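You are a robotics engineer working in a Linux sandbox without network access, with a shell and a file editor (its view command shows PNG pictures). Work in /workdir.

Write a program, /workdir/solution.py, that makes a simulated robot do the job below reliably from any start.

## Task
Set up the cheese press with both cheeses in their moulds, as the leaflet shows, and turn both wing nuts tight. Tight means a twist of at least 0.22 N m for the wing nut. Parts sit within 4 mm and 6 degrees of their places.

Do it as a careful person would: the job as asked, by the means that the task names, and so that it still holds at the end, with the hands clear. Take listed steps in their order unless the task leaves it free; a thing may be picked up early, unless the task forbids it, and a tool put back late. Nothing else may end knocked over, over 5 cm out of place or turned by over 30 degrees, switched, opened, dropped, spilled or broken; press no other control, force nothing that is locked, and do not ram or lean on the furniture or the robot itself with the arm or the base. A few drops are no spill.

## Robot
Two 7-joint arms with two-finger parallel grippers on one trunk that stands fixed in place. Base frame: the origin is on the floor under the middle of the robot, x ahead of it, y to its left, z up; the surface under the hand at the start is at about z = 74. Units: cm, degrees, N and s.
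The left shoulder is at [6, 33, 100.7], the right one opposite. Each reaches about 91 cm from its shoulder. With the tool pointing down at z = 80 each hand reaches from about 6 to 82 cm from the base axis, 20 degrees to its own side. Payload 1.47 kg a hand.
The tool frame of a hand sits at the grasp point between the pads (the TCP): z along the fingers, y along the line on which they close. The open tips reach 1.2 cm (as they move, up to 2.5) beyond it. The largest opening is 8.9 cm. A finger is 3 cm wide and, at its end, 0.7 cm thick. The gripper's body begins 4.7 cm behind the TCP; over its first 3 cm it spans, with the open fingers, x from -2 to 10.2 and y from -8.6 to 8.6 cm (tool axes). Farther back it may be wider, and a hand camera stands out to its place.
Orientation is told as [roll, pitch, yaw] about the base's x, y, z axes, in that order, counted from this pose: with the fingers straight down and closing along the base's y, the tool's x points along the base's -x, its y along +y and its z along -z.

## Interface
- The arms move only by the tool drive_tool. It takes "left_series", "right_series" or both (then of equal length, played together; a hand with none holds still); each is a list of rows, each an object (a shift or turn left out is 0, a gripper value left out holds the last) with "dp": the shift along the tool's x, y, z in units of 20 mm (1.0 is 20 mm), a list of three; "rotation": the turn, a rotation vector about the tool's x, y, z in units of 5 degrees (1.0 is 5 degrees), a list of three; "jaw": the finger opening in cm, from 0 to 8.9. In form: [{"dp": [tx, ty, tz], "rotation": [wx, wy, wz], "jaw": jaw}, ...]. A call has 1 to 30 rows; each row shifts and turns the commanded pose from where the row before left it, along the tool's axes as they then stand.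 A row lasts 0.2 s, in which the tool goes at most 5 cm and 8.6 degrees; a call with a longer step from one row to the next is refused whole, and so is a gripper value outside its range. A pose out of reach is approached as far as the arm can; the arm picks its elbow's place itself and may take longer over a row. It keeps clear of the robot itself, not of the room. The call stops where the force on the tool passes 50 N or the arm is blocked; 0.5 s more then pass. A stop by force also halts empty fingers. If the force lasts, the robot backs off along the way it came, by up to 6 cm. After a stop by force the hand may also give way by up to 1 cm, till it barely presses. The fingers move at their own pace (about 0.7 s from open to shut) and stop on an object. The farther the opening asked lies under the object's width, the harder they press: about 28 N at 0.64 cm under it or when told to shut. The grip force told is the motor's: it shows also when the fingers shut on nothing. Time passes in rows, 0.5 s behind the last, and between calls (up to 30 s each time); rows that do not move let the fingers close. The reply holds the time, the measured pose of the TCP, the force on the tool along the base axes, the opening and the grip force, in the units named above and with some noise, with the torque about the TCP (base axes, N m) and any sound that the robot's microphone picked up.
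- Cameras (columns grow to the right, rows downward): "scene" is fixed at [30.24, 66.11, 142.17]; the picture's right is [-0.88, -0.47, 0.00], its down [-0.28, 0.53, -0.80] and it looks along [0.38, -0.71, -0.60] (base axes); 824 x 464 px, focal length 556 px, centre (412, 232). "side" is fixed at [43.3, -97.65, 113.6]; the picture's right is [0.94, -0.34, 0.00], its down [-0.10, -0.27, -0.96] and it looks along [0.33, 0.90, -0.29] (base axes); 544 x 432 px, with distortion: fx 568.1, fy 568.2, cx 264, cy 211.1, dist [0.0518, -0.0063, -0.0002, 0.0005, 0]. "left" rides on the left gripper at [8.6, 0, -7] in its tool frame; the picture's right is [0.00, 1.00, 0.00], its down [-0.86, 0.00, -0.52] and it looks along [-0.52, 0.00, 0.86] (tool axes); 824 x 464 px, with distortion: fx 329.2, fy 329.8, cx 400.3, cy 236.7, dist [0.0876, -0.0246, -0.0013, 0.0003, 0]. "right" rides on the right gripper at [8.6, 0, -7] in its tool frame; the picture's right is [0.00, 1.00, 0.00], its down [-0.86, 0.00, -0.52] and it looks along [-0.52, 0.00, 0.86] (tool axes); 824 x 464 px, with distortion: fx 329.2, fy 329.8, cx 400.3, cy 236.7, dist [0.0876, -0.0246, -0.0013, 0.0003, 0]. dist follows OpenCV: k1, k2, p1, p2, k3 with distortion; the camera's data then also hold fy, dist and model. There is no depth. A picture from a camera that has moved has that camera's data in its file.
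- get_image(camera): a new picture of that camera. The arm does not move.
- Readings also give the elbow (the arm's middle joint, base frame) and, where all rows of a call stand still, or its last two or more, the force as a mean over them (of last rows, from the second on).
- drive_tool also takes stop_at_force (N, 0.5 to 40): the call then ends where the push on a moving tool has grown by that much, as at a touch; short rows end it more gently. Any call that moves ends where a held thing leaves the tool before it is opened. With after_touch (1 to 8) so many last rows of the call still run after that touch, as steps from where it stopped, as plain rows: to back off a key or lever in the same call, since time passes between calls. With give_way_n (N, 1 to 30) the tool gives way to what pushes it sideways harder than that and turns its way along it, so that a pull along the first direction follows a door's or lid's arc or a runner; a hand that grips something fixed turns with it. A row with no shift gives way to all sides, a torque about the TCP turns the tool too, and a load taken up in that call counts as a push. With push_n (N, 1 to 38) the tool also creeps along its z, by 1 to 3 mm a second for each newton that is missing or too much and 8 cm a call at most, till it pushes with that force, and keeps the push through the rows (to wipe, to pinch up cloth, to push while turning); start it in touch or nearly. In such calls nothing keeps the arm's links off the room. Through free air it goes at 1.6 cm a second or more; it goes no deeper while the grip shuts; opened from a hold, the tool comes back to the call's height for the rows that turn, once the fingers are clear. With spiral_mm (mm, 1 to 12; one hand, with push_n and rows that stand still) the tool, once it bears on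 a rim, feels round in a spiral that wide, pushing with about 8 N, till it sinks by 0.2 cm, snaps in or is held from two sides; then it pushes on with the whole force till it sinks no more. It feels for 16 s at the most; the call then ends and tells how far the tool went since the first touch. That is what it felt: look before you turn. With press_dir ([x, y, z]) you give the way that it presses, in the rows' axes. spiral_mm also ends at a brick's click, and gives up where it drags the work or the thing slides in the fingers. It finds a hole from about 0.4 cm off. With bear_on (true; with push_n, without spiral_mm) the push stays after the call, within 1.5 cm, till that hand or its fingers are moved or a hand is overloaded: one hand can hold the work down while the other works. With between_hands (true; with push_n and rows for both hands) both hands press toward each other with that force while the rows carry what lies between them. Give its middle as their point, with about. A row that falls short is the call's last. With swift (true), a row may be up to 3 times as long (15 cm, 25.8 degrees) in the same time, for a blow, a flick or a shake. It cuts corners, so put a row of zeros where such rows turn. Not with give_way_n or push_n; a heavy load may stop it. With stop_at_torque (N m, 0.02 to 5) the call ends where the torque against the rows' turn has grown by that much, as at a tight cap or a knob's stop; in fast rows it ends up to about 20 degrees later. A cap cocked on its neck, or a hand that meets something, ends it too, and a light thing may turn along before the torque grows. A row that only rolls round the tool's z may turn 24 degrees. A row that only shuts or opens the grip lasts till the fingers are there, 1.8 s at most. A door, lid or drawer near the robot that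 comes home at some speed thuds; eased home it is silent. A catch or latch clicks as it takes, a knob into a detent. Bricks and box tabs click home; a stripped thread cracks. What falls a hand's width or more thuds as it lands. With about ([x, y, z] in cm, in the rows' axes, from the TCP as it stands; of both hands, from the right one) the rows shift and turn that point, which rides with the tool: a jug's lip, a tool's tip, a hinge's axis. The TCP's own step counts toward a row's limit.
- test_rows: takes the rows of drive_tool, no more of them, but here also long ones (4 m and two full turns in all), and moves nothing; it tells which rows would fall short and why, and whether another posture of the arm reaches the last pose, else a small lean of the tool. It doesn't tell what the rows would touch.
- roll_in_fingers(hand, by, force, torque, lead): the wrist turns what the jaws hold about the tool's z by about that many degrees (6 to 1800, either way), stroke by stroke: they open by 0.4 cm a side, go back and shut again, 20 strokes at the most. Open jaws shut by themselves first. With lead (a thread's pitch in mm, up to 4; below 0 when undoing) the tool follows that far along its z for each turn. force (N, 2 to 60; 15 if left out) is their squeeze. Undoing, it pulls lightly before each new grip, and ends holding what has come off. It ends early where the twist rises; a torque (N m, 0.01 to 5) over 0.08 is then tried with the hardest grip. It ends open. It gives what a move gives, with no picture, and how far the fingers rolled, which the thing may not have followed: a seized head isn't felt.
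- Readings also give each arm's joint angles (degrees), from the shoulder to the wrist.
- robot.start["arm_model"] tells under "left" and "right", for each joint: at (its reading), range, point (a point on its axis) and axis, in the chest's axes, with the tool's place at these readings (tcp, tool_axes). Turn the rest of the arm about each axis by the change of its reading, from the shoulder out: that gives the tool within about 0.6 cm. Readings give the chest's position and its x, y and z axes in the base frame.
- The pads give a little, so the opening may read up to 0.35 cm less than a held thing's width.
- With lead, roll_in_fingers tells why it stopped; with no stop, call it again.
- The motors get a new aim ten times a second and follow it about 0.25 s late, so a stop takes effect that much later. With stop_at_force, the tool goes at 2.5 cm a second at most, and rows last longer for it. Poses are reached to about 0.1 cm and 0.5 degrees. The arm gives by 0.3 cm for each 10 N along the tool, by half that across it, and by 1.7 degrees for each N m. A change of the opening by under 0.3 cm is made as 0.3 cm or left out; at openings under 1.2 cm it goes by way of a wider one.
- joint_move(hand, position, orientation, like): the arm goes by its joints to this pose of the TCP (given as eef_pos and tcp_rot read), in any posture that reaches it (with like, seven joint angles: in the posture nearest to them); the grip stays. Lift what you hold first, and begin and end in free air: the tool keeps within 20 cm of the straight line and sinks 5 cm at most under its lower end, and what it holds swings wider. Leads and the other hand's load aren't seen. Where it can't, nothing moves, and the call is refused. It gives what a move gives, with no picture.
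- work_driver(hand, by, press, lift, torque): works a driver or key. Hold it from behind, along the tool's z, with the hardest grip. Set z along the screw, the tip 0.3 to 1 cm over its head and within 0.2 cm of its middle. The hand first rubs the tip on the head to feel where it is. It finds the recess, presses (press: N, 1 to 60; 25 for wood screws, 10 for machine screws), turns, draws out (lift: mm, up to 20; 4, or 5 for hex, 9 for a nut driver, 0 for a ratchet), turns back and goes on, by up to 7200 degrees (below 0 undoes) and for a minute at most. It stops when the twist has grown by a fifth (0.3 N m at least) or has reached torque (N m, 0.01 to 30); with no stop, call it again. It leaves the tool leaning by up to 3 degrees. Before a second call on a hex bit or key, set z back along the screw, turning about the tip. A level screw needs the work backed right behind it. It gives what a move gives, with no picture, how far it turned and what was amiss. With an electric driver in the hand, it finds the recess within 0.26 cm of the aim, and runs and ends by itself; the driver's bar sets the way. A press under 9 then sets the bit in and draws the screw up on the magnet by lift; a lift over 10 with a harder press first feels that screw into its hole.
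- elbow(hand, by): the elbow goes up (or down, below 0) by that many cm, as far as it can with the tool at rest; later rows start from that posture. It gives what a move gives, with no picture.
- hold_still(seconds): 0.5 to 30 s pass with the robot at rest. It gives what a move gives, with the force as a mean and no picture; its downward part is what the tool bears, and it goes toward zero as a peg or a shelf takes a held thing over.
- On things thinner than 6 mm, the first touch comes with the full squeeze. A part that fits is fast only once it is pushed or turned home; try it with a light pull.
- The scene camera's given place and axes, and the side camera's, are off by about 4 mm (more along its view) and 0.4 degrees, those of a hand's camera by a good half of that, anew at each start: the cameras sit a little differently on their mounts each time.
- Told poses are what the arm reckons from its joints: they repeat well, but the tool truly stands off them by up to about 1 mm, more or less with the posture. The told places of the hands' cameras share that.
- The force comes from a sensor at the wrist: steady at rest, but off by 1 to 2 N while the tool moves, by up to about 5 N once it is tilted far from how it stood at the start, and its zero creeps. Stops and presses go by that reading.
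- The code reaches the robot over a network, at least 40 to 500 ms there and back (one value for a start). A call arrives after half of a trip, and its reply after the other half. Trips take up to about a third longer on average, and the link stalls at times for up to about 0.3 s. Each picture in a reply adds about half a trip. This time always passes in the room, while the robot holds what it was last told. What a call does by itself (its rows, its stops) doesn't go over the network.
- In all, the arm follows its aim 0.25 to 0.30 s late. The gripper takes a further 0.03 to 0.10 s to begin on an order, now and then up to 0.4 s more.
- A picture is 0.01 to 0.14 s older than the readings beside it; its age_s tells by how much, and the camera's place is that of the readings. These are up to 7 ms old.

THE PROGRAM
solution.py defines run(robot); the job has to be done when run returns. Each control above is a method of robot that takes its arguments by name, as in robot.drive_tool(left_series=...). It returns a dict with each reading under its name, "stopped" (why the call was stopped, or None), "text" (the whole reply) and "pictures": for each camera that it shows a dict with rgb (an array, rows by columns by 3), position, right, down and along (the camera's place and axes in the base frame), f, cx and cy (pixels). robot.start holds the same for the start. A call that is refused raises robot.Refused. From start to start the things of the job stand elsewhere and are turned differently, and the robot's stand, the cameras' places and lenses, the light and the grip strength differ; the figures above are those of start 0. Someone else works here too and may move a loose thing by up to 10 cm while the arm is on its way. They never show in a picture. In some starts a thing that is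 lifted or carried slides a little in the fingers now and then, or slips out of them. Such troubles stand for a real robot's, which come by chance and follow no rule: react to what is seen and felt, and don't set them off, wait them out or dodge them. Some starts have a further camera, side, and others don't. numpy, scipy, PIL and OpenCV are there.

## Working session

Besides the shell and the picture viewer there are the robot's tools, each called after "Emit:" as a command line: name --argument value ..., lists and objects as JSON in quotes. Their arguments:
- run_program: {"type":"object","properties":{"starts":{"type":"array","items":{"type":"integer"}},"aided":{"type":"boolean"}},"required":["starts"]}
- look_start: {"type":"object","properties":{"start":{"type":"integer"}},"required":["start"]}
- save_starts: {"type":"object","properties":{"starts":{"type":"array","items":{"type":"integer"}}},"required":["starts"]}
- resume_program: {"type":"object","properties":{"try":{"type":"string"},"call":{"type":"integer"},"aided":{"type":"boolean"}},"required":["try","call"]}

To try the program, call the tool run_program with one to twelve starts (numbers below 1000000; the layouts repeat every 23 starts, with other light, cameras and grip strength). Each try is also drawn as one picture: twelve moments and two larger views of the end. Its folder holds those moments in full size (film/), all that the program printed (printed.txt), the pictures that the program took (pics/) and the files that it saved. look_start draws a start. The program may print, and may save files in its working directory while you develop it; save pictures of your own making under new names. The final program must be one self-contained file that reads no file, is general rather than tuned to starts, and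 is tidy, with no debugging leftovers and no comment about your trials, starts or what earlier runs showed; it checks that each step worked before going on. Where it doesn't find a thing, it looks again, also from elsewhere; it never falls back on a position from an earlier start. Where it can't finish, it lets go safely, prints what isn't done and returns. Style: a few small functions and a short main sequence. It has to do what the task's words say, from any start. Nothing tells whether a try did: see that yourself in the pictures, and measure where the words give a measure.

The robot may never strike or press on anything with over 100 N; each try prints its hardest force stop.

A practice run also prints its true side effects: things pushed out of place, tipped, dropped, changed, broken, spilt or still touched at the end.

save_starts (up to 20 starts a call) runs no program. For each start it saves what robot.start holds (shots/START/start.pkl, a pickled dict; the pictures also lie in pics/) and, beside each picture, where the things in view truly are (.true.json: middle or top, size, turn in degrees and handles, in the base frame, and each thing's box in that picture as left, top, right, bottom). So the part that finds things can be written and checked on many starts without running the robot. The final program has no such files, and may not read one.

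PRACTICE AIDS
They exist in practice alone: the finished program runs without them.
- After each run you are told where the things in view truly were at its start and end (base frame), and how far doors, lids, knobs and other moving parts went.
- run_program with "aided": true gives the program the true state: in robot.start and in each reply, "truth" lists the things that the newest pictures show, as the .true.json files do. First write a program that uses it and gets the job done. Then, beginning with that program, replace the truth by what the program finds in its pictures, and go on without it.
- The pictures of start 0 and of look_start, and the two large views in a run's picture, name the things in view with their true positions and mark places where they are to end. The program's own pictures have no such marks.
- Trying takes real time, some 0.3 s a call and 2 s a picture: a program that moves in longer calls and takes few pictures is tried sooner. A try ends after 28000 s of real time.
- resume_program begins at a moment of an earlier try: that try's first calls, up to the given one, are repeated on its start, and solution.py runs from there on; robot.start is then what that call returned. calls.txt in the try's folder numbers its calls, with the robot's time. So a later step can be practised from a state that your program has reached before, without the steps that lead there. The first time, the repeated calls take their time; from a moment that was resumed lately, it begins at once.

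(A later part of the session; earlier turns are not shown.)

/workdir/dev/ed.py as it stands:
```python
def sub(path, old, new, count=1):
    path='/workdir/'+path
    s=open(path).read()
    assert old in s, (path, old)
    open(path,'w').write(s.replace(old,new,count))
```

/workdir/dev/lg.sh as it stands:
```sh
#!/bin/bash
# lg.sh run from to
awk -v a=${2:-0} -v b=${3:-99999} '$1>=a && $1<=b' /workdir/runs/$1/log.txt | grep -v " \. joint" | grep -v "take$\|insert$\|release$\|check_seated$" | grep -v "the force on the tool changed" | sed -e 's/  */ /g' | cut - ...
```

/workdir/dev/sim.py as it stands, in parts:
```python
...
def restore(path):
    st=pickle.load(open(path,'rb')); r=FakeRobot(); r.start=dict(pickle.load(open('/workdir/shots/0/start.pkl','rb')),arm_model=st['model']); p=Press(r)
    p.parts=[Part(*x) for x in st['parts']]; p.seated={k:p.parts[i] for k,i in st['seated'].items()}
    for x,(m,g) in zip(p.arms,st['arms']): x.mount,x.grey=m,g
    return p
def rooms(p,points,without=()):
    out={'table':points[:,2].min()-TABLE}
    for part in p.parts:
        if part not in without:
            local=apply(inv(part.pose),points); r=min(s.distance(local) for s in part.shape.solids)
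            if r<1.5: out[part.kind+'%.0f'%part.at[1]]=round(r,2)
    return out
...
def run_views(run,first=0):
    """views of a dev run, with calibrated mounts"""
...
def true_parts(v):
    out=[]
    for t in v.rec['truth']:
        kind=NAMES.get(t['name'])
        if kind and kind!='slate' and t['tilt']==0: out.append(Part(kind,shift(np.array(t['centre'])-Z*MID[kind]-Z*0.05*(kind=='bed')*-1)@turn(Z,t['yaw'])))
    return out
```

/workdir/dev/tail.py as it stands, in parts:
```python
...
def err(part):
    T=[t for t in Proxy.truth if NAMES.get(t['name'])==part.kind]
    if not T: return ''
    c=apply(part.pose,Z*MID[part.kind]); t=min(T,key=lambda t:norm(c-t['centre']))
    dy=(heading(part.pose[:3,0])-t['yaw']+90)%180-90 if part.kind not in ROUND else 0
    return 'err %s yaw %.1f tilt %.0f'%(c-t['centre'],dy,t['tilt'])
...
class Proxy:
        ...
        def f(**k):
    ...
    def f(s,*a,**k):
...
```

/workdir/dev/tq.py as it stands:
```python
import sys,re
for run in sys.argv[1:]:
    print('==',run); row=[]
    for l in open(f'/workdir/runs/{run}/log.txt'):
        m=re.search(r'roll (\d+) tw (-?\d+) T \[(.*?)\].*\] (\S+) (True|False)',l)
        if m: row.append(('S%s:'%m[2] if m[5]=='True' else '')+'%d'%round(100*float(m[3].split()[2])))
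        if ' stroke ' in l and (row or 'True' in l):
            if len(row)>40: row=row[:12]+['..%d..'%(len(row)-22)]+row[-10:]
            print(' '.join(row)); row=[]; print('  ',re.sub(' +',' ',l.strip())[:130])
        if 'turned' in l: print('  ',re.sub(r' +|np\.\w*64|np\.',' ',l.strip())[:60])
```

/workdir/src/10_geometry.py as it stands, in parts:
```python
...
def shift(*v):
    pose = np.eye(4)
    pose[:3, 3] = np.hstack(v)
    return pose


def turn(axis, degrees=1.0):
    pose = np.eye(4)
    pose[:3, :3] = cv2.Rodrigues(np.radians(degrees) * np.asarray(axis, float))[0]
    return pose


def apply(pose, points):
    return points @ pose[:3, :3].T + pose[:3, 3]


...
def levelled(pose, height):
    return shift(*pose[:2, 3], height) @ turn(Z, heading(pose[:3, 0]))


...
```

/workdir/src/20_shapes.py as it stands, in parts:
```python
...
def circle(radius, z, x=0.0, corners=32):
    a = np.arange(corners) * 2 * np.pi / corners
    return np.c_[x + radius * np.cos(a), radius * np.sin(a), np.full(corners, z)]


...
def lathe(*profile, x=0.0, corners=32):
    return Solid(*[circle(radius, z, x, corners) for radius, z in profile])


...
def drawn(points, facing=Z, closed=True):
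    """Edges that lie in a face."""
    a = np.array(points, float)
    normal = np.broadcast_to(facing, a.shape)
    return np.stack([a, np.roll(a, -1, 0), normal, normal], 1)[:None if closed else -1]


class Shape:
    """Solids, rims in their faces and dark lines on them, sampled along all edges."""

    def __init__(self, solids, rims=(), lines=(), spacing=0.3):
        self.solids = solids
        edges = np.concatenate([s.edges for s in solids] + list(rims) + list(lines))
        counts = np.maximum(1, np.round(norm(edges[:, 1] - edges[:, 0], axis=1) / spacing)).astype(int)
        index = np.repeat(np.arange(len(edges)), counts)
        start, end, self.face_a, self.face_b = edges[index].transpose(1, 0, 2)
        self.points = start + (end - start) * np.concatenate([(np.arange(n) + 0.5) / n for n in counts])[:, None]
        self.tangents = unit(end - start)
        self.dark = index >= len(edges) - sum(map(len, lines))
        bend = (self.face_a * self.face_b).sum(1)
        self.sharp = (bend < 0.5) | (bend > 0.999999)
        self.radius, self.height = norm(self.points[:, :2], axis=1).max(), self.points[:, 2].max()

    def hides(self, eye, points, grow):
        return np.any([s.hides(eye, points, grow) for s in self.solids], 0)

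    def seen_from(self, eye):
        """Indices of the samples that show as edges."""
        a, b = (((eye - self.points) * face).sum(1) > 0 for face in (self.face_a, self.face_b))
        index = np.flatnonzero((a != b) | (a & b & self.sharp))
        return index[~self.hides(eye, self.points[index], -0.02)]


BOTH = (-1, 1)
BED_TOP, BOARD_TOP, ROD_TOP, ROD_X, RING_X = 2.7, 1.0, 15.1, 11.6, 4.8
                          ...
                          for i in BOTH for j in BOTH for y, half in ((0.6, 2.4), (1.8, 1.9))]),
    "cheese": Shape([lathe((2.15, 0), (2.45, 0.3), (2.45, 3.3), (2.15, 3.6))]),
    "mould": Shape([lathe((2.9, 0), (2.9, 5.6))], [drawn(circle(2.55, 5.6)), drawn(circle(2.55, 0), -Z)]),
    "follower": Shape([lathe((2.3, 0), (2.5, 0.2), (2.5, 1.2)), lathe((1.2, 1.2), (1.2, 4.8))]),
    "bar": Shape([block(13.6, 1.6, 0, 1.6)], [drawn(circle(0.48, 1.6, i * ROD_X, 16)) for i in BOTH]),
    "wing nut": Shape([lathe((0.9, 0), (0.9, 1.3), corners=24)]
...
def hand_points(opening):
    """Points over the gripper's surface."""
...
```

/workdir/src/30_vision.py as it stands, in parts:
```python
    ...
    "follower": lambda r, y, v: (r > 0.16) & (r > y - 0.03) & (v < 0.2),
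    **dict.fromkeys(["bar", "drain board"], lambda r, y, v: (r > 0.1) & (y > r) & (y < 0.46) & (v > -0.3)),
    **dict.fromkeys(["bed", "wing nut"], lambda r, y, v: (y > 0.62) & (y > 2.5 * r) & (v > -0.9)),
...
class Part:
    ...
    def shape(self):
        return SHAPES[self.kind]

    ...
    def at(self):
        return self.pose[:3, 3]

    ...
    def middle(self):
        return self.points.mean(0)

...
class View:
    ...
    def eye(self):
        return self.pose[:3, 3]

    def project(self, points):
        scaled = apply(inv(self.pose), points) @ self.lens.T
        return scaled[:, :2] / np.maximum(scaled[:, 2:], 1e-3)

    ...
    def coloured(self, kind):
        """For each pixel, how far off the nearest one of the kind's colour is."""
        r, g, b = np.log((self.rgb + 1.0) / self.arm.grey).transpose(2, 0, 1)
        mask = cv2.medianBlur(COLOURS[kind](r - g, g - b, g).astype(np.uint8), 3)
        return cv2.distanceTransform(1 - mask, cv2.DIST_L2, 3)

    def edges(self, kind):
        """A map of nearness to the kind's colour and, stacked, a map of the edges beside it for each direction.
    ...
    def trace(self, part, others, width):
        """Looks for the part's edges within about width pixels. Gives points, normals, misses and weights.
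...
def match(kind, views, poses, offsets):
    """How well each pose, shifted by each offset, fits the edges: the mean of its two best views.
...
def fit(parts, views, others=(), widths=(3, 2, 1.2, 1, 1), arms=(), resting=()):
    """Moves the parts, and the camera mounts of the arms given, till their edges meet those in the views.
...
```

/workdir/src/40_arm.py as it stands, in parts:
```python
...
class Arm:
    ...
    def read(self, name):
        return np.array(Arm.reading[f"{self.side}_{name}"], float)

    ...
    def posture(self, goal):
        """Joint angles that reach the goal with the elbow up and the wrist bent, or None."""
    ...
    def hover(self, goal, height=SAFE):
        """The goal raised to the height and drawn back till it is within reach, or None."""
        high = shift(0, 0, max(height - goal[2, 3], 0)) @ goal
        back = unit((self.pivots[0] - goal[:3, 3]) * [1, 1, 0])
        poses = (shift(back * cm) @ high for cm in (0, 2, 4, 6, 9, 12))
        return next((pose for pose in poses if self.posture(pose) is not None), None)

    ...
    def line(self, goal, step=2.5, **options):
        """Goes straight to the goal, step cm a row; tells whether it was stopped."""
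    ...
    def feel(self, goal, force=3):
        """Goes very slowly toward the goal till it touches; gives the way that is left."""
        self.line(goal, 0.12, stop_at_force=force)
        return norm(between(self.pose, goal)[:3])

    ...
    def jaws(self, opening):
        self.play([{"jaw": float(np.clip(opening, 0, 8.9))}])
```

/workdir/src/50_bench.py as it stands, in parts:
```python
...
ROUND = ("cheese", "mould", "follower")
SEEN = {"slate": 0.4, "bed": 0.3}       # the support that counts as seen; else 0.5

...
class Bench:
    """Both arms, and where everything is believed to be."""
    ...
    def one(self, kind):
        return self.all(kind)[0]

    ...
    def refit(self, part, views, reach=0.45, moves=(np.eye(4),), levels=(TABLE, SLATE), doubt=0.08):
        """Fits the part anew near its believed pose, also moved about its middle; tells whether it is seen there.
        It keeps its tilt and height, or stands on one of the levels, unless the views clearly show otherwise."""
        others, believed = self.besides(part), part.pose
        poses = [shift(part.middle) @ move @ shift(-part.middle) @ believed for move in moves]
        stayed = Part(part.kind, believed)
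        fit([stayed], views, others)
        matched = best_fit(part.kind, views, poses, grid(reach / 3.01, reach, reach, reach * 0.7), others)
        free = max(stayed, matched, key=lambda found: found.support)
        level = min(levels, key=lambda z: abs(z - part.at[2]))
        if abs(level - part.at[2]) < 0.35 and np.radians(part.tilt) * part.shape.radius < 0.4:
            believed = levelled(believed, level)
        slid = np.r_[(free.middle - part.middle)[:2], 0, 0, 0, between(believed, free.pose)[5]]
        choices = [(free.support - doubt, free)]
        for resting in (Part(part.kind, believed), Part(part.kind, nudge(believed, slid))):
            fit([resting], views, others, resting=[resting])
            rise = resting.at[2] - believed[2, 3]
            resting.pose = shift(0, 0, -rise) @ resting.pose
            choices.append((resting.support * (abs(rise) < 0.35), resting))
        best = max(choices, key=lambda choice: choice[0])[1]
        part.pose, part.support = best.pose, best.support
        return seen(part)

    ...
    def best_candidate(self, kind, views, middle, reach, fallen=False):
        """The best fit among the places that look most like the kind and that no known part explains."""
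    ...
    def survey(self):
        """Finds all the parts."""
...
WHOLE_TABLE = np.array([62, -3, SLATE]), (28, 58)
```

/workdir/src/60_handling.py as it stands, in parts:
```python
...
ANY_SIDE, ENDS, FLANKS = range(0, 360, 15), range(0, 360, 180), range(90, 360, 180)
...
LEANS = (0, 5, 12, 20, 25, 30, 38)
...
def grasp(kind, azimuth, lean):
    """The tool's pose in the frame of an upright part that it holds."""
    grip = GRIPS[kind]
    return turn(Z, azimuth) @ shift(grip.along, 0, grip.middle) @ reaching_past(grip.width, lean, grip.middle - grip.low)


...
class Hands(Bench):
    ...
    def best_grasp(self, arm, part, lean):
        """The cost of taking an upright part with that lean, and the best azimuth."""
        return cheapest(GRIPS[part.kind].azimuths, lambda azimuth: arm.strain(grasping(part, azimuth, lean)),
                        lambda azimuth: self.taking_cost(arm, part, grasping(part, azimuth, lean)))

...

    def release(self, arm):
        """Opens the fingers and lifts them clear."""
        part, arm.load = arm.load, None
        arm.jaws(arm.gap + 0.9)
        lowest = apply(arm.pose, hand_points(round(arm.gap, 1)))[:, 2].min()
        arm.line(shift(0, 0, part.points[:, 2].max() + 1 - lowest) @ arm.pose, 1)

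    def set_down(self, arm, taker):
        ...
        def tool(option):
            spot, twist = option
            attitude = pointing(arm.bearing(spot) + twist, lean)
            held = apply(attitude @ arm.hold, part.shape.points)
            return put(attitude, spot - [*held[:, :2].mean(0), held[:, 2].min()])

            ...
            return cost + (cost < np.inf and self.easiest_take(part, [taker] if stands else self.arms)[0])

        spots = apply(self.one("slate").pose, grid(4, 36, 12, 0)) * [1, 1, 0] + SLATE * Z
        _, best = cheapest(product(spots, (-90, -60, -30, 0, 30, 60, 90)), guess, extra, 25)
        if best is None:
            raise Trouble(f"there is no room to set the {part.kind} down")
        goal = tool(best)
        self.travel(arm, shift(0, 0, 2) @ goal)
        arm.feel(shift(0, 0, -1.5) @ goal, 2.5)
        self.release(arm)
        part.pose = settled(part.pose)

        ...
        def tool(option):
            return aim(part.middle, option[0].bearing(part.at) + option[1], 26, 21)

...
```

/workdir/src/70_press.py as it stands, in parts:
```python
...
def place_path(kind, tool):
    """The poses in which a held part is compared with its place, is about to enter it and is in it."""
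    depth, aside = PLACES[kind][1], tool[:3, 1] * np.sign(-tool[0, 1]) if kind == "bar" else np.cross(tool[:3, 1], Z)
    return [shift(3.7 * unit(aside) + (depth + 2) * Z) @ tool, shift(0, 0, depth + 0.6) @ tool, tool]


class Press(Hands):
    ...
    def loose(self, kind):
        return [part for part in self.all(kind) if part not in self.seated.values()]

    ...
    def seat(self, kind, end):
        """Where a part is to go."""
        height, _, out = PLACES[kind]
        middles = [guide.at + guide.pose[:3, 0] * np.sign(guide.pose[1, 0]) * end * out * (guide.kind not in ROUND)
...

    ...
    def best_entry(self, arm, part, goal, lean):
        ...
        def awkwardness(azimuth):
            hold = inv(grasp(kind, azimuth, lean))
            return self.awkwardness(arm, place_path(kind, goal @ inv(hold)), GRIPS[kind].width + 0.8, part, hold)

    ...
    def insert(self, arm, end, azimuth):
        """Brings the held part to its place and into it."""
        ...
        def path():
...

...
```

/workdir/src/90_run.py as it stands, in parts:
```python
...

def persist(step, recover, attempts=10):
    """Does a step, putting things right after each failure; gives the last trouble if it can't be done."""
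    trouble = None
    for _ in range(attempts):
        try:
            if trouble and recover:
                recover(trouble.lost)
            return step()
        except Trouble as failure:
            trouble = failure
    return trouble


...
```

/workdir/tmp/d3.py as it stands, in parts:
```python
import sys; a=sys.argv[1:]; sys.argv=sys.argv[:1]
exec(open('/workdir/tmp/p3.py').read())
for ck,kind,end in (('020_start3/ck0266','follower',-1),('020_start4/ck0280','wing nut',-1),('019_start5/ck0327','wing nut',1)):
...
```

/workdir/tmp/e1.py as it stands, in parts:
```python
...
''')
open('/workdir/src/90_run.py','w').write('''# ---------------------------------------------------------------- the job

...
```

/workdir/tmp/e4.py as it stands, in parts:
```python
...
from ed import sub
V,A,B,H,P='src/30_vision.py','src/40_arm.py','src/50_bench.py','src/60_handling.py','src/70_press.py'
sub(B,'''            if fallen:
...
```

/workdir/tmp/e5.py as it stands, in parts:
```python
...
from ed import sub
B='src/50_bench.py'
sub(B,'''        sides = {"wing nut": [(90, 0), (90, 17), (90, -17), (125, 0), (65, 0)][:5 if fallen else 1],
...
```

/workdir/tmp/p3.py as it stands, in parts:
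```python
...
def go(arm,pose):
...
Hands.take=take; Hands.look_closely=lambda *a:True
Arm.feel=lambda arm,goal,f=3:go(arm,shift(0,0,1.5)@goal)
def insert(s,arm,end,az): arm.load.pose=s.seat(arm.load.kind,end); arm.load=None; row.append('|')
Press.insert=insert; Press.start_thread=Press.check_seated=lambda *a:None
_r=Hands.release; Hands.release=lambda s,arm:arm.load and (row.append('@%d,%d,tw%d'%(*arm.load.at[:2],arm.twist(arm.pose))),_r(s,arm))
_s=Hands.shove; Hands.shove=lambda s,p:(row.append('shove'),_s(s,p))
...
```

```bash
cd /workdir; ls runs/021_start6/ck* | head -5; cat > tmp/d1.py <<'E'
exec(open('/workdir/dev/sim.py').read())
p=restore('runs/021_start6/ck0112.pkl')
for end in (1,):
  part=p.loose('cheese')[0]; goal=p.seat('cheese',end); print(goal[:3,3])
  for arm in p.arms:
    for lean in LEANS:
        out=[]
        for az in ANY_SIDE:
            hold=inv(grasp('cheese',az,lean)); tools=place_path('cheese',goal@inv(hold))
            hand=hand_points(5.7); loaded=np.vstack([hand,apply(hold,part.shape.points)])
            r=[rooms(p,apply(t,pts),[part]) for t,pts in zip(tools,(loaded,hand,hand))]
            m=min((v,k,i) for i,x in enumerate(r) for k,v in x.items())
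            reach=''.join('x' if arm.posture(t) is None else '.' for t in tools)+('x' if arm.hover(tools[0]) is None else '.')
            if m[0]>-0.1: out.append('%d:%s%.2f%s'%(az,m[1][:3],m[0],reach))
        print(arm.side,lean,p.best_grasp(arm,part,lean),*out)
E
OMP_NUM_THREADS=1 python3 tmp/d1.py | cut -c1-260
```

```text
runs/021_start6/ck0069.pkl
runs/021_start6/ck0090.pkl
runs/021_start6/ck0112.pkl
runs/021_start6/ck0161.pkl
runs/021_start6/ck0299.pkl
[69.08 10.24 78.6 ]
left 0 (np.float64(0.8225855828178118), 0) 180:bed0.12.... 210:bed-0.04....
left 5 (np.float64(0.6666471957875718), 0) 210:bed-0.07....
left 12 (np.float64(0.4770236770869422), 0) 90:dra0.05xxx. 120:dra0.03x... 240:bed-0.04.... 255:bed-0.06....
left 20 (np.float64(0.30410738435362566), 0) 90:dra0.05xxx. 240:bed-0.08.... 255:bed-0.06.... 270:dra0.05....
left 25 (np.float64(0.2201179866939244), 0) 90:dra0.05xxxx 255:bed-0.06.... 270:dra0.05....
left 30 (np.float64(0.1976907252703614), 345) 90:dra0.05xxxx 105:bed0.14xxxx 255:bed0.01xxx. 270:dra0.05....
left 38 (np.float64(0.2340240406126836), 330) 90:dra0.05xxxx 105:dra0.30xxxx 240:bed-0.07xxx. 255:dra0.30xxx. 270:dra0.05xxx.
right 0 (inf, None) 180:bed0.12xxx. 210:bed-0.04xxx.
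right 5 (inf, None) 210:bed-0.07xxx.
right 12 (inf, None) 90:dra0.05xxxx 120:dra0.03xxxx 240:bed-0.04xxx. 255:bed-0.06.xx.
right 20 (inf, None) 90:dra0.05xxxx 240:bed-0.08.xx. 255:bed-0.06.... 270:dra0.05....
right 25 (inf, None) 90:dra0.05xxxx 255:bed-0.06.... 270:dra0.05....
right 30 (inf, None) 90:dra0.05xxxx 105:bed0.14xxxx 255:bed0.01.... 270:dra0.05....
right 38 (inf, None) 90:dra0.05xxxx 105:dra0.30xxxx 240:bed-0.07.... 255:dra0.30.... 270:dra0.05....
```

```bash
cd /workdir; dev/lg.sh 021_start18 48 160 | cut -c1-150 | grep -v "refit drain\|refit bed\|candidate bed"
```

```text
 48 129 == cheese -1
 48 129 plan ('left', array([58.93, 26.45, 75.24]), (38, 330, 285))
 54 148 refit cheese [59.25 26.38 75.4 ] y-5.4 t5.6 s0.89 err [ 0.08 -0.1 0.49] yaw 0.0 tilt 0
 63 167 refit cheese [60.2 -0.44 81.21] y43.2 t0.0 s0.80 err [ 0. -0.04 0.51] yaw 0.0 tilt 5
 66 174 feel left 1.19 cheese [63.85 0.72 79.3 ] y43.2 t0.1 s0.80 err [-0.05 -0.08 0.5 ] yaw 0.0 tilt 5
 67 174 . drive l {'push_n': 8, 'spiral_mm': 4} [62.9, 0.47, 82.92] gap 4.79 23.5 F [-0.5, 1.8, 7.3] T [0.51, -0.11, 0.17] time: 191.1
 70 194 refit cheese [60.24 -0.15 81.12] y44.2 t0.0 s0.81 err [-0.16 -0.05 0.52] yaw 0.0 tilt 2
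 73 201 feel left 1.05 cheese [63.94 0.65 79.16] y44.0 t0.2 s0.81 err [-0.06 -0.05 0.46] yaw 0.0 tilt 2
 74 201 . drive l {'push_n': 8, 'spiral_mm': 4} [62.67, 0.16, 82.94] gap 4.76 23.2 F [-3.1, -0.6, 7.8] T [0.29, -0.04, 0.13] time: 218.2
 76 221 TROUBLE in insert the cheese does not go into its place
 76 221 recover
 76 221 set_down
 81 235 feel left 2.35 cheese [48.54 -2.64 75.77] y19.1 t0.7 s0.81 err [-0.06 -0.02 0.87] yaw 0.0 tilt 1
 83 238 search bed
 90 251 == cheese -1
 90 251 plan ('left', array([48.54, -2.64, 74.9 ]), (38, 330, 285))
 95 270 refit cheese [48.1 -2.14 75.47] y18.8 t12.1 s0.89 err [-0.28 0.06 0.53] yaw 0.0 tilt 0
 104 286 refit cheese [60.47 -0.34 80.95] y45.3 t1.4 s0.81 err [-0.31 -0.1 0.25] yaw 0.0 tilt 12
 107 293 feel left 1.16 cheese [63.97 0.54 79.25] y45.4 t0.1 s0.81 err [-0.33 -0.06 0.25] yaw 0.0 tilt 12
 108 293 . drive l {'push_n': 8, 'spiral_mm': 4} [62.94, 0.47, 82.99] gap 4.84 23.8 F [-0.3, 0.5, 7.3] T [0.43, -0.15, 0.14] time: 310.2
 111 313 refit cheese [64.08 0.73 78.6 ] y43.8 t0.0 s0.50 err [-0.22 -0.17 0. ] yaw 0.0 tilt 0
 111 313 TROUBLE in check_seated the cheese does not sit in its place
 111 313 recover
 111 313 search cheese
 118 327 refit cheese [64.2 0.82 78.6 ] y44.0 t0.0 s0.90 err [-0.1 -0.08 0. ] yaw 0.0 tilt 0
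 118 327 candidate cheese [64.17 0.87 78.88] y-0.8 t0.8 s0.95 err [-0.11 -0.06 0.28] yaw 0.0 tilt 0
 118 327 == cheese -1
 118 327 plan ('left', array([64.2 , 0.82, 78.6 ]), (38, 225, 285))
 123 348 refit cheese [63.94 0.65 79.12] y44.7 t6.8 s0.89 err [-0.19 -0.13 0.51] yaw 0.0 tilt 0
 129 358 REFUSED joint_move {'hand': 'left', 'position': [59.21125003647529, -0.7021518161426135, 99.5], 'orientation': [0.0, 38.0, -165.0691539632216
 134 368 refit cheese [60.46 -0.51 81.21] y150.3 t0.0 s0.74 err [-0.04 -0.31 0.51] yaw 0.0 tilt 7
 137 374 feel left 1.25 cheese [64.02 0.55 79.35] y150.3 t0.1 s0.74 err [ 0.02 -0.25 0.55] yaw 0.0 tilt 7
 138 374 . drive l {'push_n': 8, 'spiral_mm': 4} [62.78, 0.0, 83.07] gap 4.87 23.2 F [0.8, -1.6, 5.5] T [-0.05, -0.23, 0.04] time: 391.1
 141 394 refit cheese [60.42 -0.28 81.2 ] y151.0 t0.0 s0.81 err [-0.08 -0.18 0.4 ] yaw 0.0 tilt 5
 144 401 feel left 1.12 cheese [63.99 0.56 79.22] y151.0 t0.4 s0.81 err [-0.12 -0.23 0.52] yaw 0.0 tilt 4
 145 401 . drive l {'push_n': 8, 'spiral_mm': 4} [62.92, 0.31, 82.99] gap 4.84 23.1 F [-2.6, -1.7, 7.6] T [-0.06, -0.19, 0.01] time: 418.2
 147 421 TROUBLE in insert the cheese does not go into its place
 147 421 recover
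 147 421 set_down
 152 435 feel left 2.00 cheese [48.43 -2.6 75.41] y126.2 t0.3 s0.81 err [-0.07 -0.19 0.41] yaw 0.0 tilt 3
 154 438 search bed
```

```bash
cd /workdir; python3 - <<'E'
import cv2,numpy as np
ims=[cv2.imread('runs/021_start18/v%04d.jpg'%n)[150:560,400:810] for n in (54,63,95)]
cv2.imwrite('tmp/a.png',np.hstack(ims))
E
cat > tmp/d4.py <<'E'
exec(open('/workdir/dev/sim.py').read())
V=[v for v in run_views('021_start16') if v.n<=18]
p=restore(sorted(glob.glob('runs/021_start16/ck*.pkl'))[0]); bar=p.one('bar'); p.parts.remove(bar)
T=Part('bar',shift(71.6,-37.8,74.9)@turn(Z,12))
ims=[]
for v in V:
    s=match('bar',[v],[T.pose],np.zeros((1,3)))[0,0]; f=match('bar',[v],[bar.pose],np.zeros((1,3)))[0,0]; print(v.n,s,f)
    uv=v.project(T.middle[None])[0]
    if 0<uv[0]<824 and 0<uv[1]<464:
        im=v.rgb[:,:,::-1].copy(); m=v.coloured('bar')==0; im2=im.copy(); im2[m]=(255,0,255); ims.append(cv2.resize(np.hstack([im,im2]),None,fx=.6,fy=.6))
cv2.imwrite('tmp/b.png',np.vstack(ims[:2]))
E
OMP_NUM_THREADS=1 python3 tmp/d4.py
```

```text
3 0.0 98.0
5 0.0 120.0
7 0.0 56.0
9 0.0 0.0
12 62.0 110.0
14 30.0 122.0
16 58.0 64.0
18 119.0 10.0
```

View /workdir/tmp/a.png

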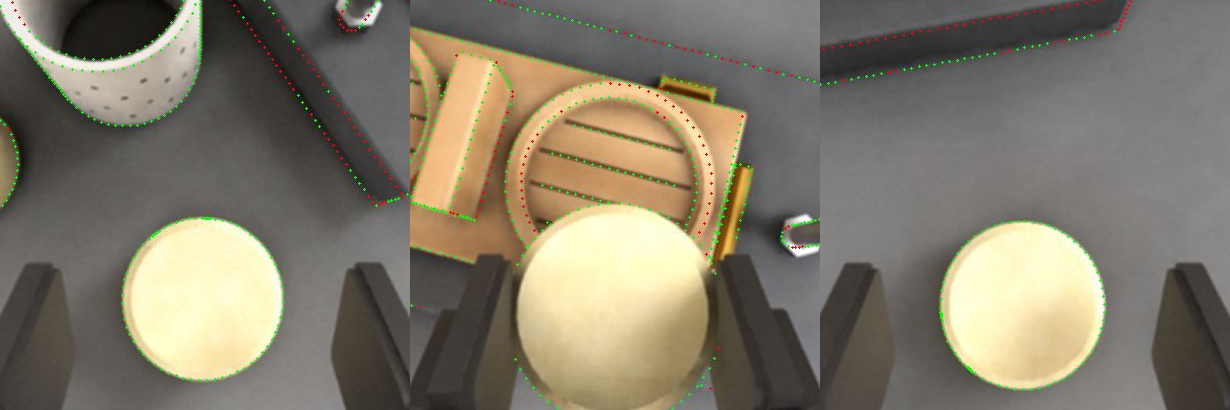

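View /workdir/tmp/b.png

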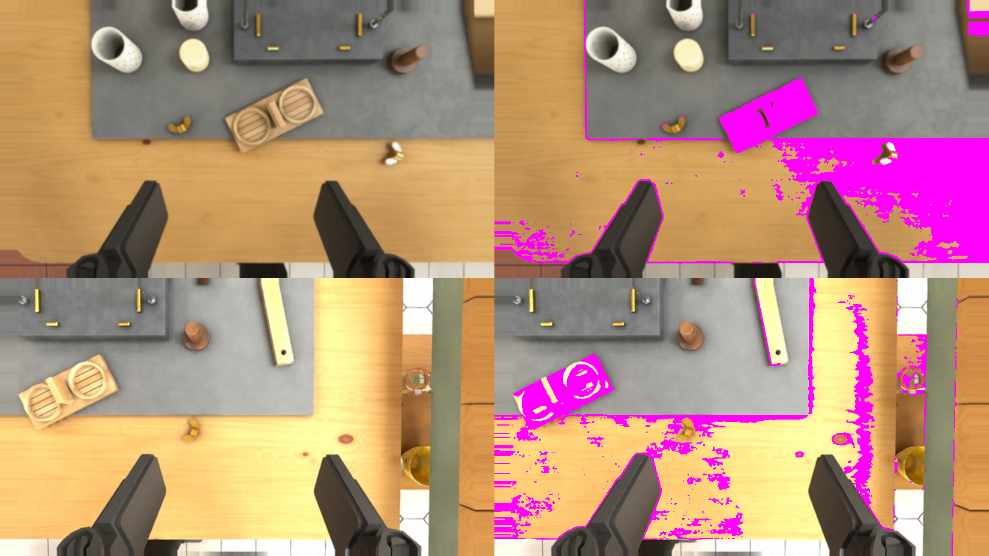

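```bash
cd /workdir; cat > tmp/d5.py <<'E'
exec(open('/workdir/dev/sim.py').read())
for run in sys.argv[1:]:
    out=[]
    for v in run_views(run,28):
        if v.n>215: break
        for p in true_parts(v):
            if p.kind in ROUND and p.at[2]<75.1 and norm(p.middle-v.eye)<20 and norm((p.at-v.tool[:3,3])[:2])<4:
                q=Part(p.kind,p.pose); fit([q],[v],resting=[q]); q.pose=levelled(q.pose,p.at[2])
                P,n,m,w=v.trace(q,[],2)
                if len(P)<20: continue
                out_=np.sign(((v.project(P)-v.project(q.middle[None]))*n).sum(1)); f=Part(p.kind,p.pose); fit([f],[v])
                out.append('%s %.1fpx dz%.2f t%.0f'%(p.kind[:2],np.median(m*out_/norm(n,axis=1)),f.middle[2]-p.middle[2],f.tilt))
    print(run[4:],' | '.join(out[:6]),flush=True)
E
OMP_NUM_THREADS=1 python3 tmp/d5.py 021_start18 021_start16 021_start19 021_start2 021_start3 021_start15 020_start7 020_start8 020_start9; grep -h "spiral\|gap" runs/021_start{2,3,15,19}/log.txt | grep -o "gap 4\.[6-9][0-9]*" | sort | uniq -c | tr '\n' ' '
```

```text
start18 ch 1.4px dz0.41 t0 | ch 0.3px dz-0.07 t9 | ch 1.5px dz0.42 t0 | ch 1.5px dz0.44 t0
start16 ch 0.8px dz0.23 t1 | ch 0.7px dz0.23 t0 | ch 0.6px dz0.17 t1 | ch 0.6px dz0.17 t0 | mo 0.1px dz0.15 t0 | mo 0.1px dz0.16 t0
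start19 ch 0.5px dz0.15 t1 | ch 0.5px dz0.16 t0 | mo 0.2px dz0.14 t0 | mo 0.2px dz0.12 t0 | fo -0.3px dz-0.12 t1 | fo -0.2px dz-0.09 t0
start2 ch 0.6px dz0.16 t1 | ch 0.5px dz0.14 t0 | ch 0.9px dz0.25 t1 | mo 0.1px dz0.07 t0 | mo 0.1px dz0.05 t0 | fo -0.1px dz-0.03 t1
start3 ch 0.9px dz0.26 t1 | ch 0.8px dz0.21 t1 | mo 0.2px dz0.17 t0 | fo -0.1px dz-0.09 t1 | fo -0.1px dz-0.07 t1
start15 ch 0.6px dz0.17 t0 | ch 0.6px dz-0.21 t1 | ch 0.8px dz0.21 t1 | mo 0.3px dz0.14 t0 | mo 0.3px dz0.15 t0 | fo -0.0px dz-0.02 t1
start7 ch 0.8px dz0.25 t0 | ch 0.8px dz0.22 t0 | mo 0.1px dz0.13 t0 | mo 0.1px dz0.11 t0 | fo -0.0px dz-0.03 t2 | fo 0.0px dz-0.01 t2
start8 ch 0.5px dz0.16 t0 | ch 0.5px dz0.26 t1
start9 ch 0.7px dz0.20 t1 | ch 1.0px dz0.28 t0 | mo 0.1px dz0.09 t0 | mo 0.1px dz0.10 t0 | fo -0.1px dz-0.07 t2 | fo -0.2px dz-0.06 t1
      1 gap 4.61       2 gap 4.75       1 gap 4.76       1 gap 4.77       2 gap 4.8       5 gap 4.81       1 gap 4.85 
```

```bash
cd /workdir; for r in 021_start{4,15,17}; do grep -B3 "TROUBLE in feel" runs/$r/log.txt | grep -v "set_down$" | sed -e 's/  */ /g' | cut -c1-175; done; echo; grep -h "feel left.*wing nut \[.* 7[45]\.[0-9]* *\]" runs/021_start{2,3,5,17,18}/log.txt | sed -e 's/  */ /g' | cut -c1-125 | head -12; python3 dev/tq.py 021_start2 021_start17 | cut -c1-150
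```

```text
 283 580 feel left 0.31 None
 291 595 . drive r {'stop_at_force': 2.5} [59.41, -34.65, 77.43] gap 2.28 2.9 F [0.4, -2.7, 1.6] T [-0.02, 0.15, 0.25] stopped in row 21 (right hand): the held thing left the 
 291 600 TROUBLE in feel the wing nut slipped in the fingers
--
 343 700 feel left 0.27 None
 351 719 . drive r {'stop_at_force': 2.5} [50.09, 9.79, 77.58] gap 0.43 18.8 F [-0.6, -0.7, 2.5] T [0.19, -0.02, 0.21] stopped in row 22 (right hand): the held thing left the 
 351 723 TROUBLE in feel the wing nut slipped in the fingers
 294 637 feel left 0.48 None
 302 653 . drive r {'stop_at_force': 2.5} [57.09, -28.77, 77.54] gap 1.67 17.0 F [-0.3, 0.6, -0.5] T [-0.09, -0.08, 0.02] stopped in row 21 (right hand): the held thing left t
 302 658 TROUBLE in feel the wing nut slipped in the fingers
--
 371 803 feel left 0.44 None
 379 819 . drive l {'stop_at_force': 2.5} [52.66, 10.0, 77.58] gap 1.67 16.4 F [-0.6, 0.5, 0.9] T [-0.03, 0.01, -0.05] stopped in row 22 (left hand): the held thing left the t
 379 824 TROUBLE in feel the wing nut slipped in the fingers
 238 586 feel left 0.42 None
 246 604 . drive l {'stop_at_force': 2.5} [51.44, -6.55, 77.57] gap 1.68 18.6 F [0.3, -0.1, 0.4] T [-0.05, 0.0, 0.01] stopped in row 21 (left hand): the held thing left the to
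 246 609 TROUBLE in feel the wing nut slipped in the fingers

 246 554 feel left 1.53 wing nut [ 52.48 -15.54 75.29] y35.4 t23.6 s0.90 err [ 0.05 -0.05 0.09] yaw 1.4 tilt 22
 295 661 feel left 1.47 wing nut [52.63 4.97 75.77] y8.2 t88.0 s0.87 err [ 0.12 -0.02 0.01] yaw -0.8 tilt 90
 321 715 feel left 1.66 wing nut [52.79 4.5 75.42] y-17.6 t23.6 s0.90 err [0.08 0.01 0.22] yaw 0.4 tilt 22
 240 514 feel left 1.40 wing nut [ 57.74 -34.63 75.15] y162.7 t23.4 s0.88 err [-0.12 -0.03 -0.05] yaw -1.3 tilt 22
 289 614 feel left 1.41 wing nut [51.37 13.58 75.17] y-179.3 t24.6 s0.90 err [-0.11 -0.14 -0.04] yaw -1.3 tilt 23
 249 656 feel left 1.48 wing nut [ 57.31 -23.11 75.24] y25.2 t24.6 s0.92 err [0.04 0.01 0.03] yaw 3.2 tilt 21
 316 817 feel left 1.43 wing nut [61.08 36.67 75.19] y48.4 t23.7 s0.92 err [ 0.02 0.06 -0.01] yaw 2.4 tilt 21
 253 633 feel left 1.16 wing nut [47.34 -3.37 74.93] y124.3 t23.8 s0.91 err [ 0.9 0.29 -0.08] yaw -58.7 tilt 2
 325 806 feel left 1.45 wing nut [55.89 21.1 75.2 ] y0.9 t23.7 s0.89 err [-0.07 0.04 0. ] yaw -0.1 tilt 21
 436 1138 feel left 1.42 wing nut [ 52.47 -14.96 75.18] y-173.8 t23.7 s0.89 err [ 0.04 -0.08 -0.03] yaw -0.8 tilt 22
 503 1269 feel left 1.50 wing nut [56.85 42.28 75.79] y-21.2 t87.9 s0.93 err [ 0.03 -0.24 0.04] yaw -1.2 tilt 89
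== 021_start2
   410 903 turned ( False_,  (0.6538140981430303))
S35:1 S6:-2 4 8 13 S0:-2 2 6 10 S-6:60
   480 1061 stroke r z 89.82 yaw 38 True [(89.9, -107.0), (89.7, 41.0), ([68.2, -3.9, 87.8], 0)]
   481 1063 turned ( True_,  (0.7306838626845717))
S62:-1 19 S-21:12 13 18 20 S-32:12 16 17 18 S-41:13 16 18 19 S-50:8 12 17 20 S-54:44 0 3 6 S-63:-1 -1 3 6 S-70:-1 5 8 12 S-76:-2 7 10 15 S-82:53
   526 1138 stroke l z 89.84 yaw -76 True [(89.8, 106.0), (89.8, 41.0), ([68.3, -3.9, 87.8], 0)]
   527 1140 turned ( True_,  (0.05153754299968227))
S-8:62
   538 1163 stroke r z 89.82 yaw 35 True [(89.8, 106.0), (89.8, 41.0), ([68.3, -3.9, 87.8], 0)]
   539 1164 turned ( True_,  (0.0019647105109044105))
== 021_start17
   403 1002 turned ( False_,  (0.6506239238459841))
S-95:8 34
   466 1171 stroke r z 89.78 yaw -67 False [(89.8, -105.0), (89.8, 120.0), ([66.2, 0.7, 87.8], 0)]
S64:1 4 7 10 S58:63
   474 1189 stroke r z 89.77 yaw -74 True [(89.8, -105.0), (89.8, 109.0), ([66.2, 0.7, 87.8], 0)]
   475 1191 turned ( True_,  (0.7761049288203594))
S62:2 23 S-11:6 7 12 17 S-20:9 17 18 24 S-23:51
   496 1242 stroke l z 89.87 yaw 165 True [(89.8, 164.0), (89.8, 109.0), ([66.3, 0.7, 87.8], 0)]
   497 1244 turned ( True_,  (0.03105732978259823))
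S55:65
   508 1270 stroke r z 89.77 yaw -77 True [(89.8, 164.0), (89.8, 109.0), ([66.3, 0.7, 87.8], 0)]
   509 1272 turned ( True_,  (0.0020240738183332496))
```

```bash
cd /workdir; cat > tmp/e6.py <<'E'
import sys; sys.path.insert(0,'/workdir/dev')
from ed import sub
S,V,A,B,H,P='src/20_shapes.py','src/30_vision.py','src/40_arm.py','src/50_bench.py','src/60_handling.py','src/70_press.py'
sub(S,'''    """Solids, rims in their faces and dark lines on them, sampled along all edges."""

    def __init__(self, solids, rims=(), lines=(), spacing=0.3):''','''    """Solids, rims in their faces and dark lines on them, sampled along all edges. Few samples on long edges
    keep a shape from being found along just any straight line."""

    def __init__(self, solids, rims=(), lines=(), spacing=0.3, most=100):''')
sub(S,'counts = np.maximum(1, np.round(norm(edges[:, 1] - edges[:, 0], axis=1) / spacing)).astype(int)','counts = np.round(norm(edges[:, 1] - edges[:, 0], axis=1) / spacing).clip(1, most).astype(int)')
sub(S,'[drawn(circle(0.48, 1.6, i * ROD_X, 16)) for i in BOTH]),','[drawn(circle(0.48, 1.6, i * ROD_X, 16)) for i in BOTH], most=18),')
sub(S,'lathe((2.15, 0), (2.45, 0.3), (2.45, 3.3), (2.15, 3.6))','lathe((2.15, 0), (2.49, 0.3), (2.49, 3.3), (2.15, 3.6))')
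sub(V,'(r > 0.1) & (y > r) & (y < 0.46) & (v > -0.3)','(r > -0.02) & (y > r.clip(0.1)) & (y < 0.46) & (v > -0.3)')
sub(B,'SEEN = {"slate": 0.4, "bed": 0.3} ','SEEN = {"slate": 0.4, "bed": 0.3, "drain board": 0.4} ')
sub(B,'''        choices = [(free.support - doubt, free)]
''','''        choices = [(free.support - doubt - 0.2 * (part.kind == "cheese"), free)]       # it shows only its outline
''')
sub(H,'''    def release(self, arm):
        """Opens the fingers and lifts them clear."""
        part, arm.load = arm.load, None
        arm.jaws(arm.gap + 0.9)''','''    def release(self, arm, by):
        """Opens the fingers by that much and lifts them clear."""
        part, arm.load = arm.load, None
        arm.jaws(arm.gap + by)''')
sub(H,'''        arm.feel(shift(0, 0, -1.5) @ goal, 2.5)
        self.release(arm)''','''        arm.feel(shift(0, 0, -0.2) @ goal, 2.5)
        self.release(arm, 0.9)''')
sub(P,'self.release(arm)','self.release(arm, 0.7)')
sub(P,'GRIPS[kind].width + 0.8, part, hold)','GRIPS[kind].width + 0.3, part, hold)')
sub('src/90_run.py','attempts=10','attempts=20')
sub('tmp/p3.py','Arm.feel=lambda arm,goal,f=3:go(arm,shift(0,0,1.5)@goal)','Arm.feel=lambda arm,goal,f=3:go(arm,shift(0,0,.2)@goal)')
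sub('tmp/p3.py','Hands.release=lambda s,arm:','Hands.release=lambda s,arm,by:'); sub('tmp/p3.py','_r(s,arm))','_r(s,arm,by))')
E
python3 tmp/e6.py; cat > tmp/sv4.py <<'E'
# offline survey on the pictures of dev runs
exec(open('/workdir/dev/sim.py').read())
from itertools import islice
for run in sys.argv[1:]:
    t=time.time(); V=list(islice(run_views(run),14)); S=V[:8]
    tr={(t['name'],tuple(t['centre'])):t for v in V for t in v.rec['truth']}; tr=list(tr.values())
    b=Bench.__new__(Bench); b.arms=[V[0].arm,V[7].arm]; it=iter([[v] for v in V[8:]])
    b.overview=lambda a:list(S); b.view_over=lambda *a:next(it,[])
    for a in b.arms: a.bearing=lambda p:0; a.mount=np.eye(4)
    b.search=lambda p:print('SEARCH',p.kind,p.support)
    b.survey(); E=[(p.kind,p.support,err(p,tr)) for p in b.parts[:-1]]; E=[e for e in E if e[2] is not None]
    w=max(E,key=lambda e:norm(e[2][:2])); z=max(E,key=lambda e:abs(e[2][2])); s=min((e for e in E if e[0]!='bed'),key=lambda e:e[1])
    bar=b.one('bar'); f=b.best_candidate('bar',S,*WHOLE_TABLE)
    print(run[4:],'xy %s %.2f, z %s %.2f, least %s %.2f'%(w[0],norm(w[2][:2]),z[0],z[2][2],*s[:2]),'bar %.2f yaw %.1f false bar %.2f (%.0f off)'%(bar.support,err(bar,tr)[3],f.support,norm(f.at-bar.at)),flush=True)
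E
(OMP_NUM_THREADS=1 python3 tmp/sv4.py 021_start{16,18,19,2,3,4,5,15,17} > tmp/o1 2>&1 &  OMP_NUM_THREADS=1 python3 tmp/sv4.py 020_start{7,8,9,10,11,13,14} 019_start{0,1,12} > tmp/o2 2>&1; wait); cat tmp/o1 tmp/o2 | cut -c1-200
```

```text
start16 xy bar 0.13, z mould 0.26, least mould 0.77 bar 0.85 yaw -0.5 false bar 0.47 (19 off)
start18 xy drain board 0.13, z bar 0.46, least wing nut 0.73 bar 0.95 yaw -0.4 false bar 0.52 (4 off)
start19 xy cheese 0.17, z wing nut -0.07, least wing nut 0.73 bar 0.87 yaw 0.4 false bar 0.52 (4 off)
start2 xy follower 0.22, z wing nut 0.10, least drain board 0.79 bar 0.91 yaw -0.1 false bar 0.67 (25 off)
start3 xy cheese 0.11, z mould 0.31, least mould 0.72 bar 0.88 yaw -0.6 false bar 0.51 (2 off)
start4 xy follower 0.27, z bar 0.22, least mould 0.63 bar 0.87 yaw -0.0 false bar 0.60 (39 off)
start5 xy cheese 0.06, z wing nut 0.07, least drain board 0.74 bar 0.91 yaw -0.2 false bar 0.52 (61 off)
start15 xy bar 0.09, z wing nut 0.05, least wing nut 0.77 bar 0.90 yaw 0.2 false bar 0.47 (7 off)
start17 xy drain board 0.10, z mould 0.11, least wing nut 0.70 bar 0.86 yaw 0.1 false bar 0.61 (29 off)
start7 xy follower 0.09, z drain board 0.08, least mould 0.78 bar 0.94 yaw 0.4 false bar 0.44 (5 off)
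start8 xy follower 0.15, z wing nut -0.12, least follower 0.66 bar 0.76 yaw -0.0 false bar 0.51 (2 off)
start9 xy bed 0.12, z slate 0.05, least wing nut 0.70 bar 0.87 yaw 0.4 false bar 0.41 (4 off)
start10 xy mould 0.08, z bed 0.05, least drain board 0.77 bar 0.86 yaw -0.4 false bar 0.63 (44 off)
start11 xy wing nut 0.08, z wing nut 0.16, least wing nut 0.72 bar 0.90 yaw -0.3 false bar 0.51 (28 off)
start13 xy cheese 0.20, z wing nut 0.11, least follower 0.72 bar 0.82 yaw 0.2 false bar 0.40 (2 off)
start14 xy cheese 0.09, z slate 0.05, least mould 0.71 bar 0.89 yaw 0.2 false bar 0.51 (38 off)
start0 xy bar 0.18, z bar 0.58, least wing nut 0.76 bar 0.89 yaw 0.7 false bar 0.71 (2 off)
SEARCH wing nut 0.47860536
start1 xy wing nut 0.21, z mould 0.34, least wing nut 0.48 bar 0.81 yaw -0.1 false bar 0.51 (33 off)
start12 xy bar 0.11, z bar 0.29, least wing nut 0.69 bar 0.81 yaw 0.1 false bar 0.52 (2 off)
```

```bash
cd /workdir; ls; ls src dev tmp runs | head -150; wc -l src/*.py
```

```text
dev
pics
runs
shots
solution.py
src
start0
tmp
dev:
base0.py
base1.py
collect.py
data.py
ed.py
lg.sh
mk.py
off.py
sim.py
tail.py
tq.py

runs:
003_start0
004_start0
005_start0
006_start0
007_start0
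008_start0
009_start1
009_start15
010_start10
010_start12
010_start14
010_start17
010_start19
010_start20
010_start21
010_start3
010_start4
010_start5
010_start6
011_start0
012_start0
013_start0
013_start1
013_start3
014_start0
014_start12
014_start3
014_start5
015_start0
015_start1
015_start12
015_start5
016_start0
016_start1
016_start12
016_start5
017_start0
018_start5
019_start0
019_start1
019_start12
019_start5
020_start10
020_start11
020_start13
020_start14
020_start15
020_start2
020_start3
020_start4
020_start6
020_start7
020_start8
020_start9
021_start15
021_start16
021_start17
021_start18
021_start19
021_start2
021_start3
021_start4
021_start5
021_start6

src:
10_geometry.py
20_shapes.py
30_vision.py
40_arm.py
50_bench.py
60_handling.py
70_press.py
90_run.py

tmp:
a.png
b.png
ba.py
bak
cal0.pkl
cal_1.pkl
cal_10.pkl
cal_12.pkl
cal_14.pkl
cal_15.pkl
cal_17.pkl
cal_19.pkl
cal_20.pkl
cal_21.pkl
cal_3.pkl
cal_4.pkl
cal_5.pkl
cal_6.pkl
cam.py
col.py
d1.py
d2.py
d3.py
d4.py
d5.py
dims.py
e1.py
e2.py
e3.py
e4.py
e5.py
e6.py
fitdim.py
lay.txt
leaf.py
m.py
mont.py
o1
o1.txt
o2
o2.txt
p1.py
p2.py
p3.py
scene0.png
scene1.png
scene2.png
scene3.png
sv.py
sv2.py
sv3.py
sv4.py
t1.py
t10.py
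t2.py
t3.py
t4.py
t5.py
t6.py
t7.py
   86 src/10_geometry.py
  132 src/20_shapes.py
  216 src/30_vision.py
  139 src/40_arm.py
  270 src/50_bench.py
  231 src/60_handling.py
  254 src/70_press.py
   38 src/90_run.py
 1366 total
```

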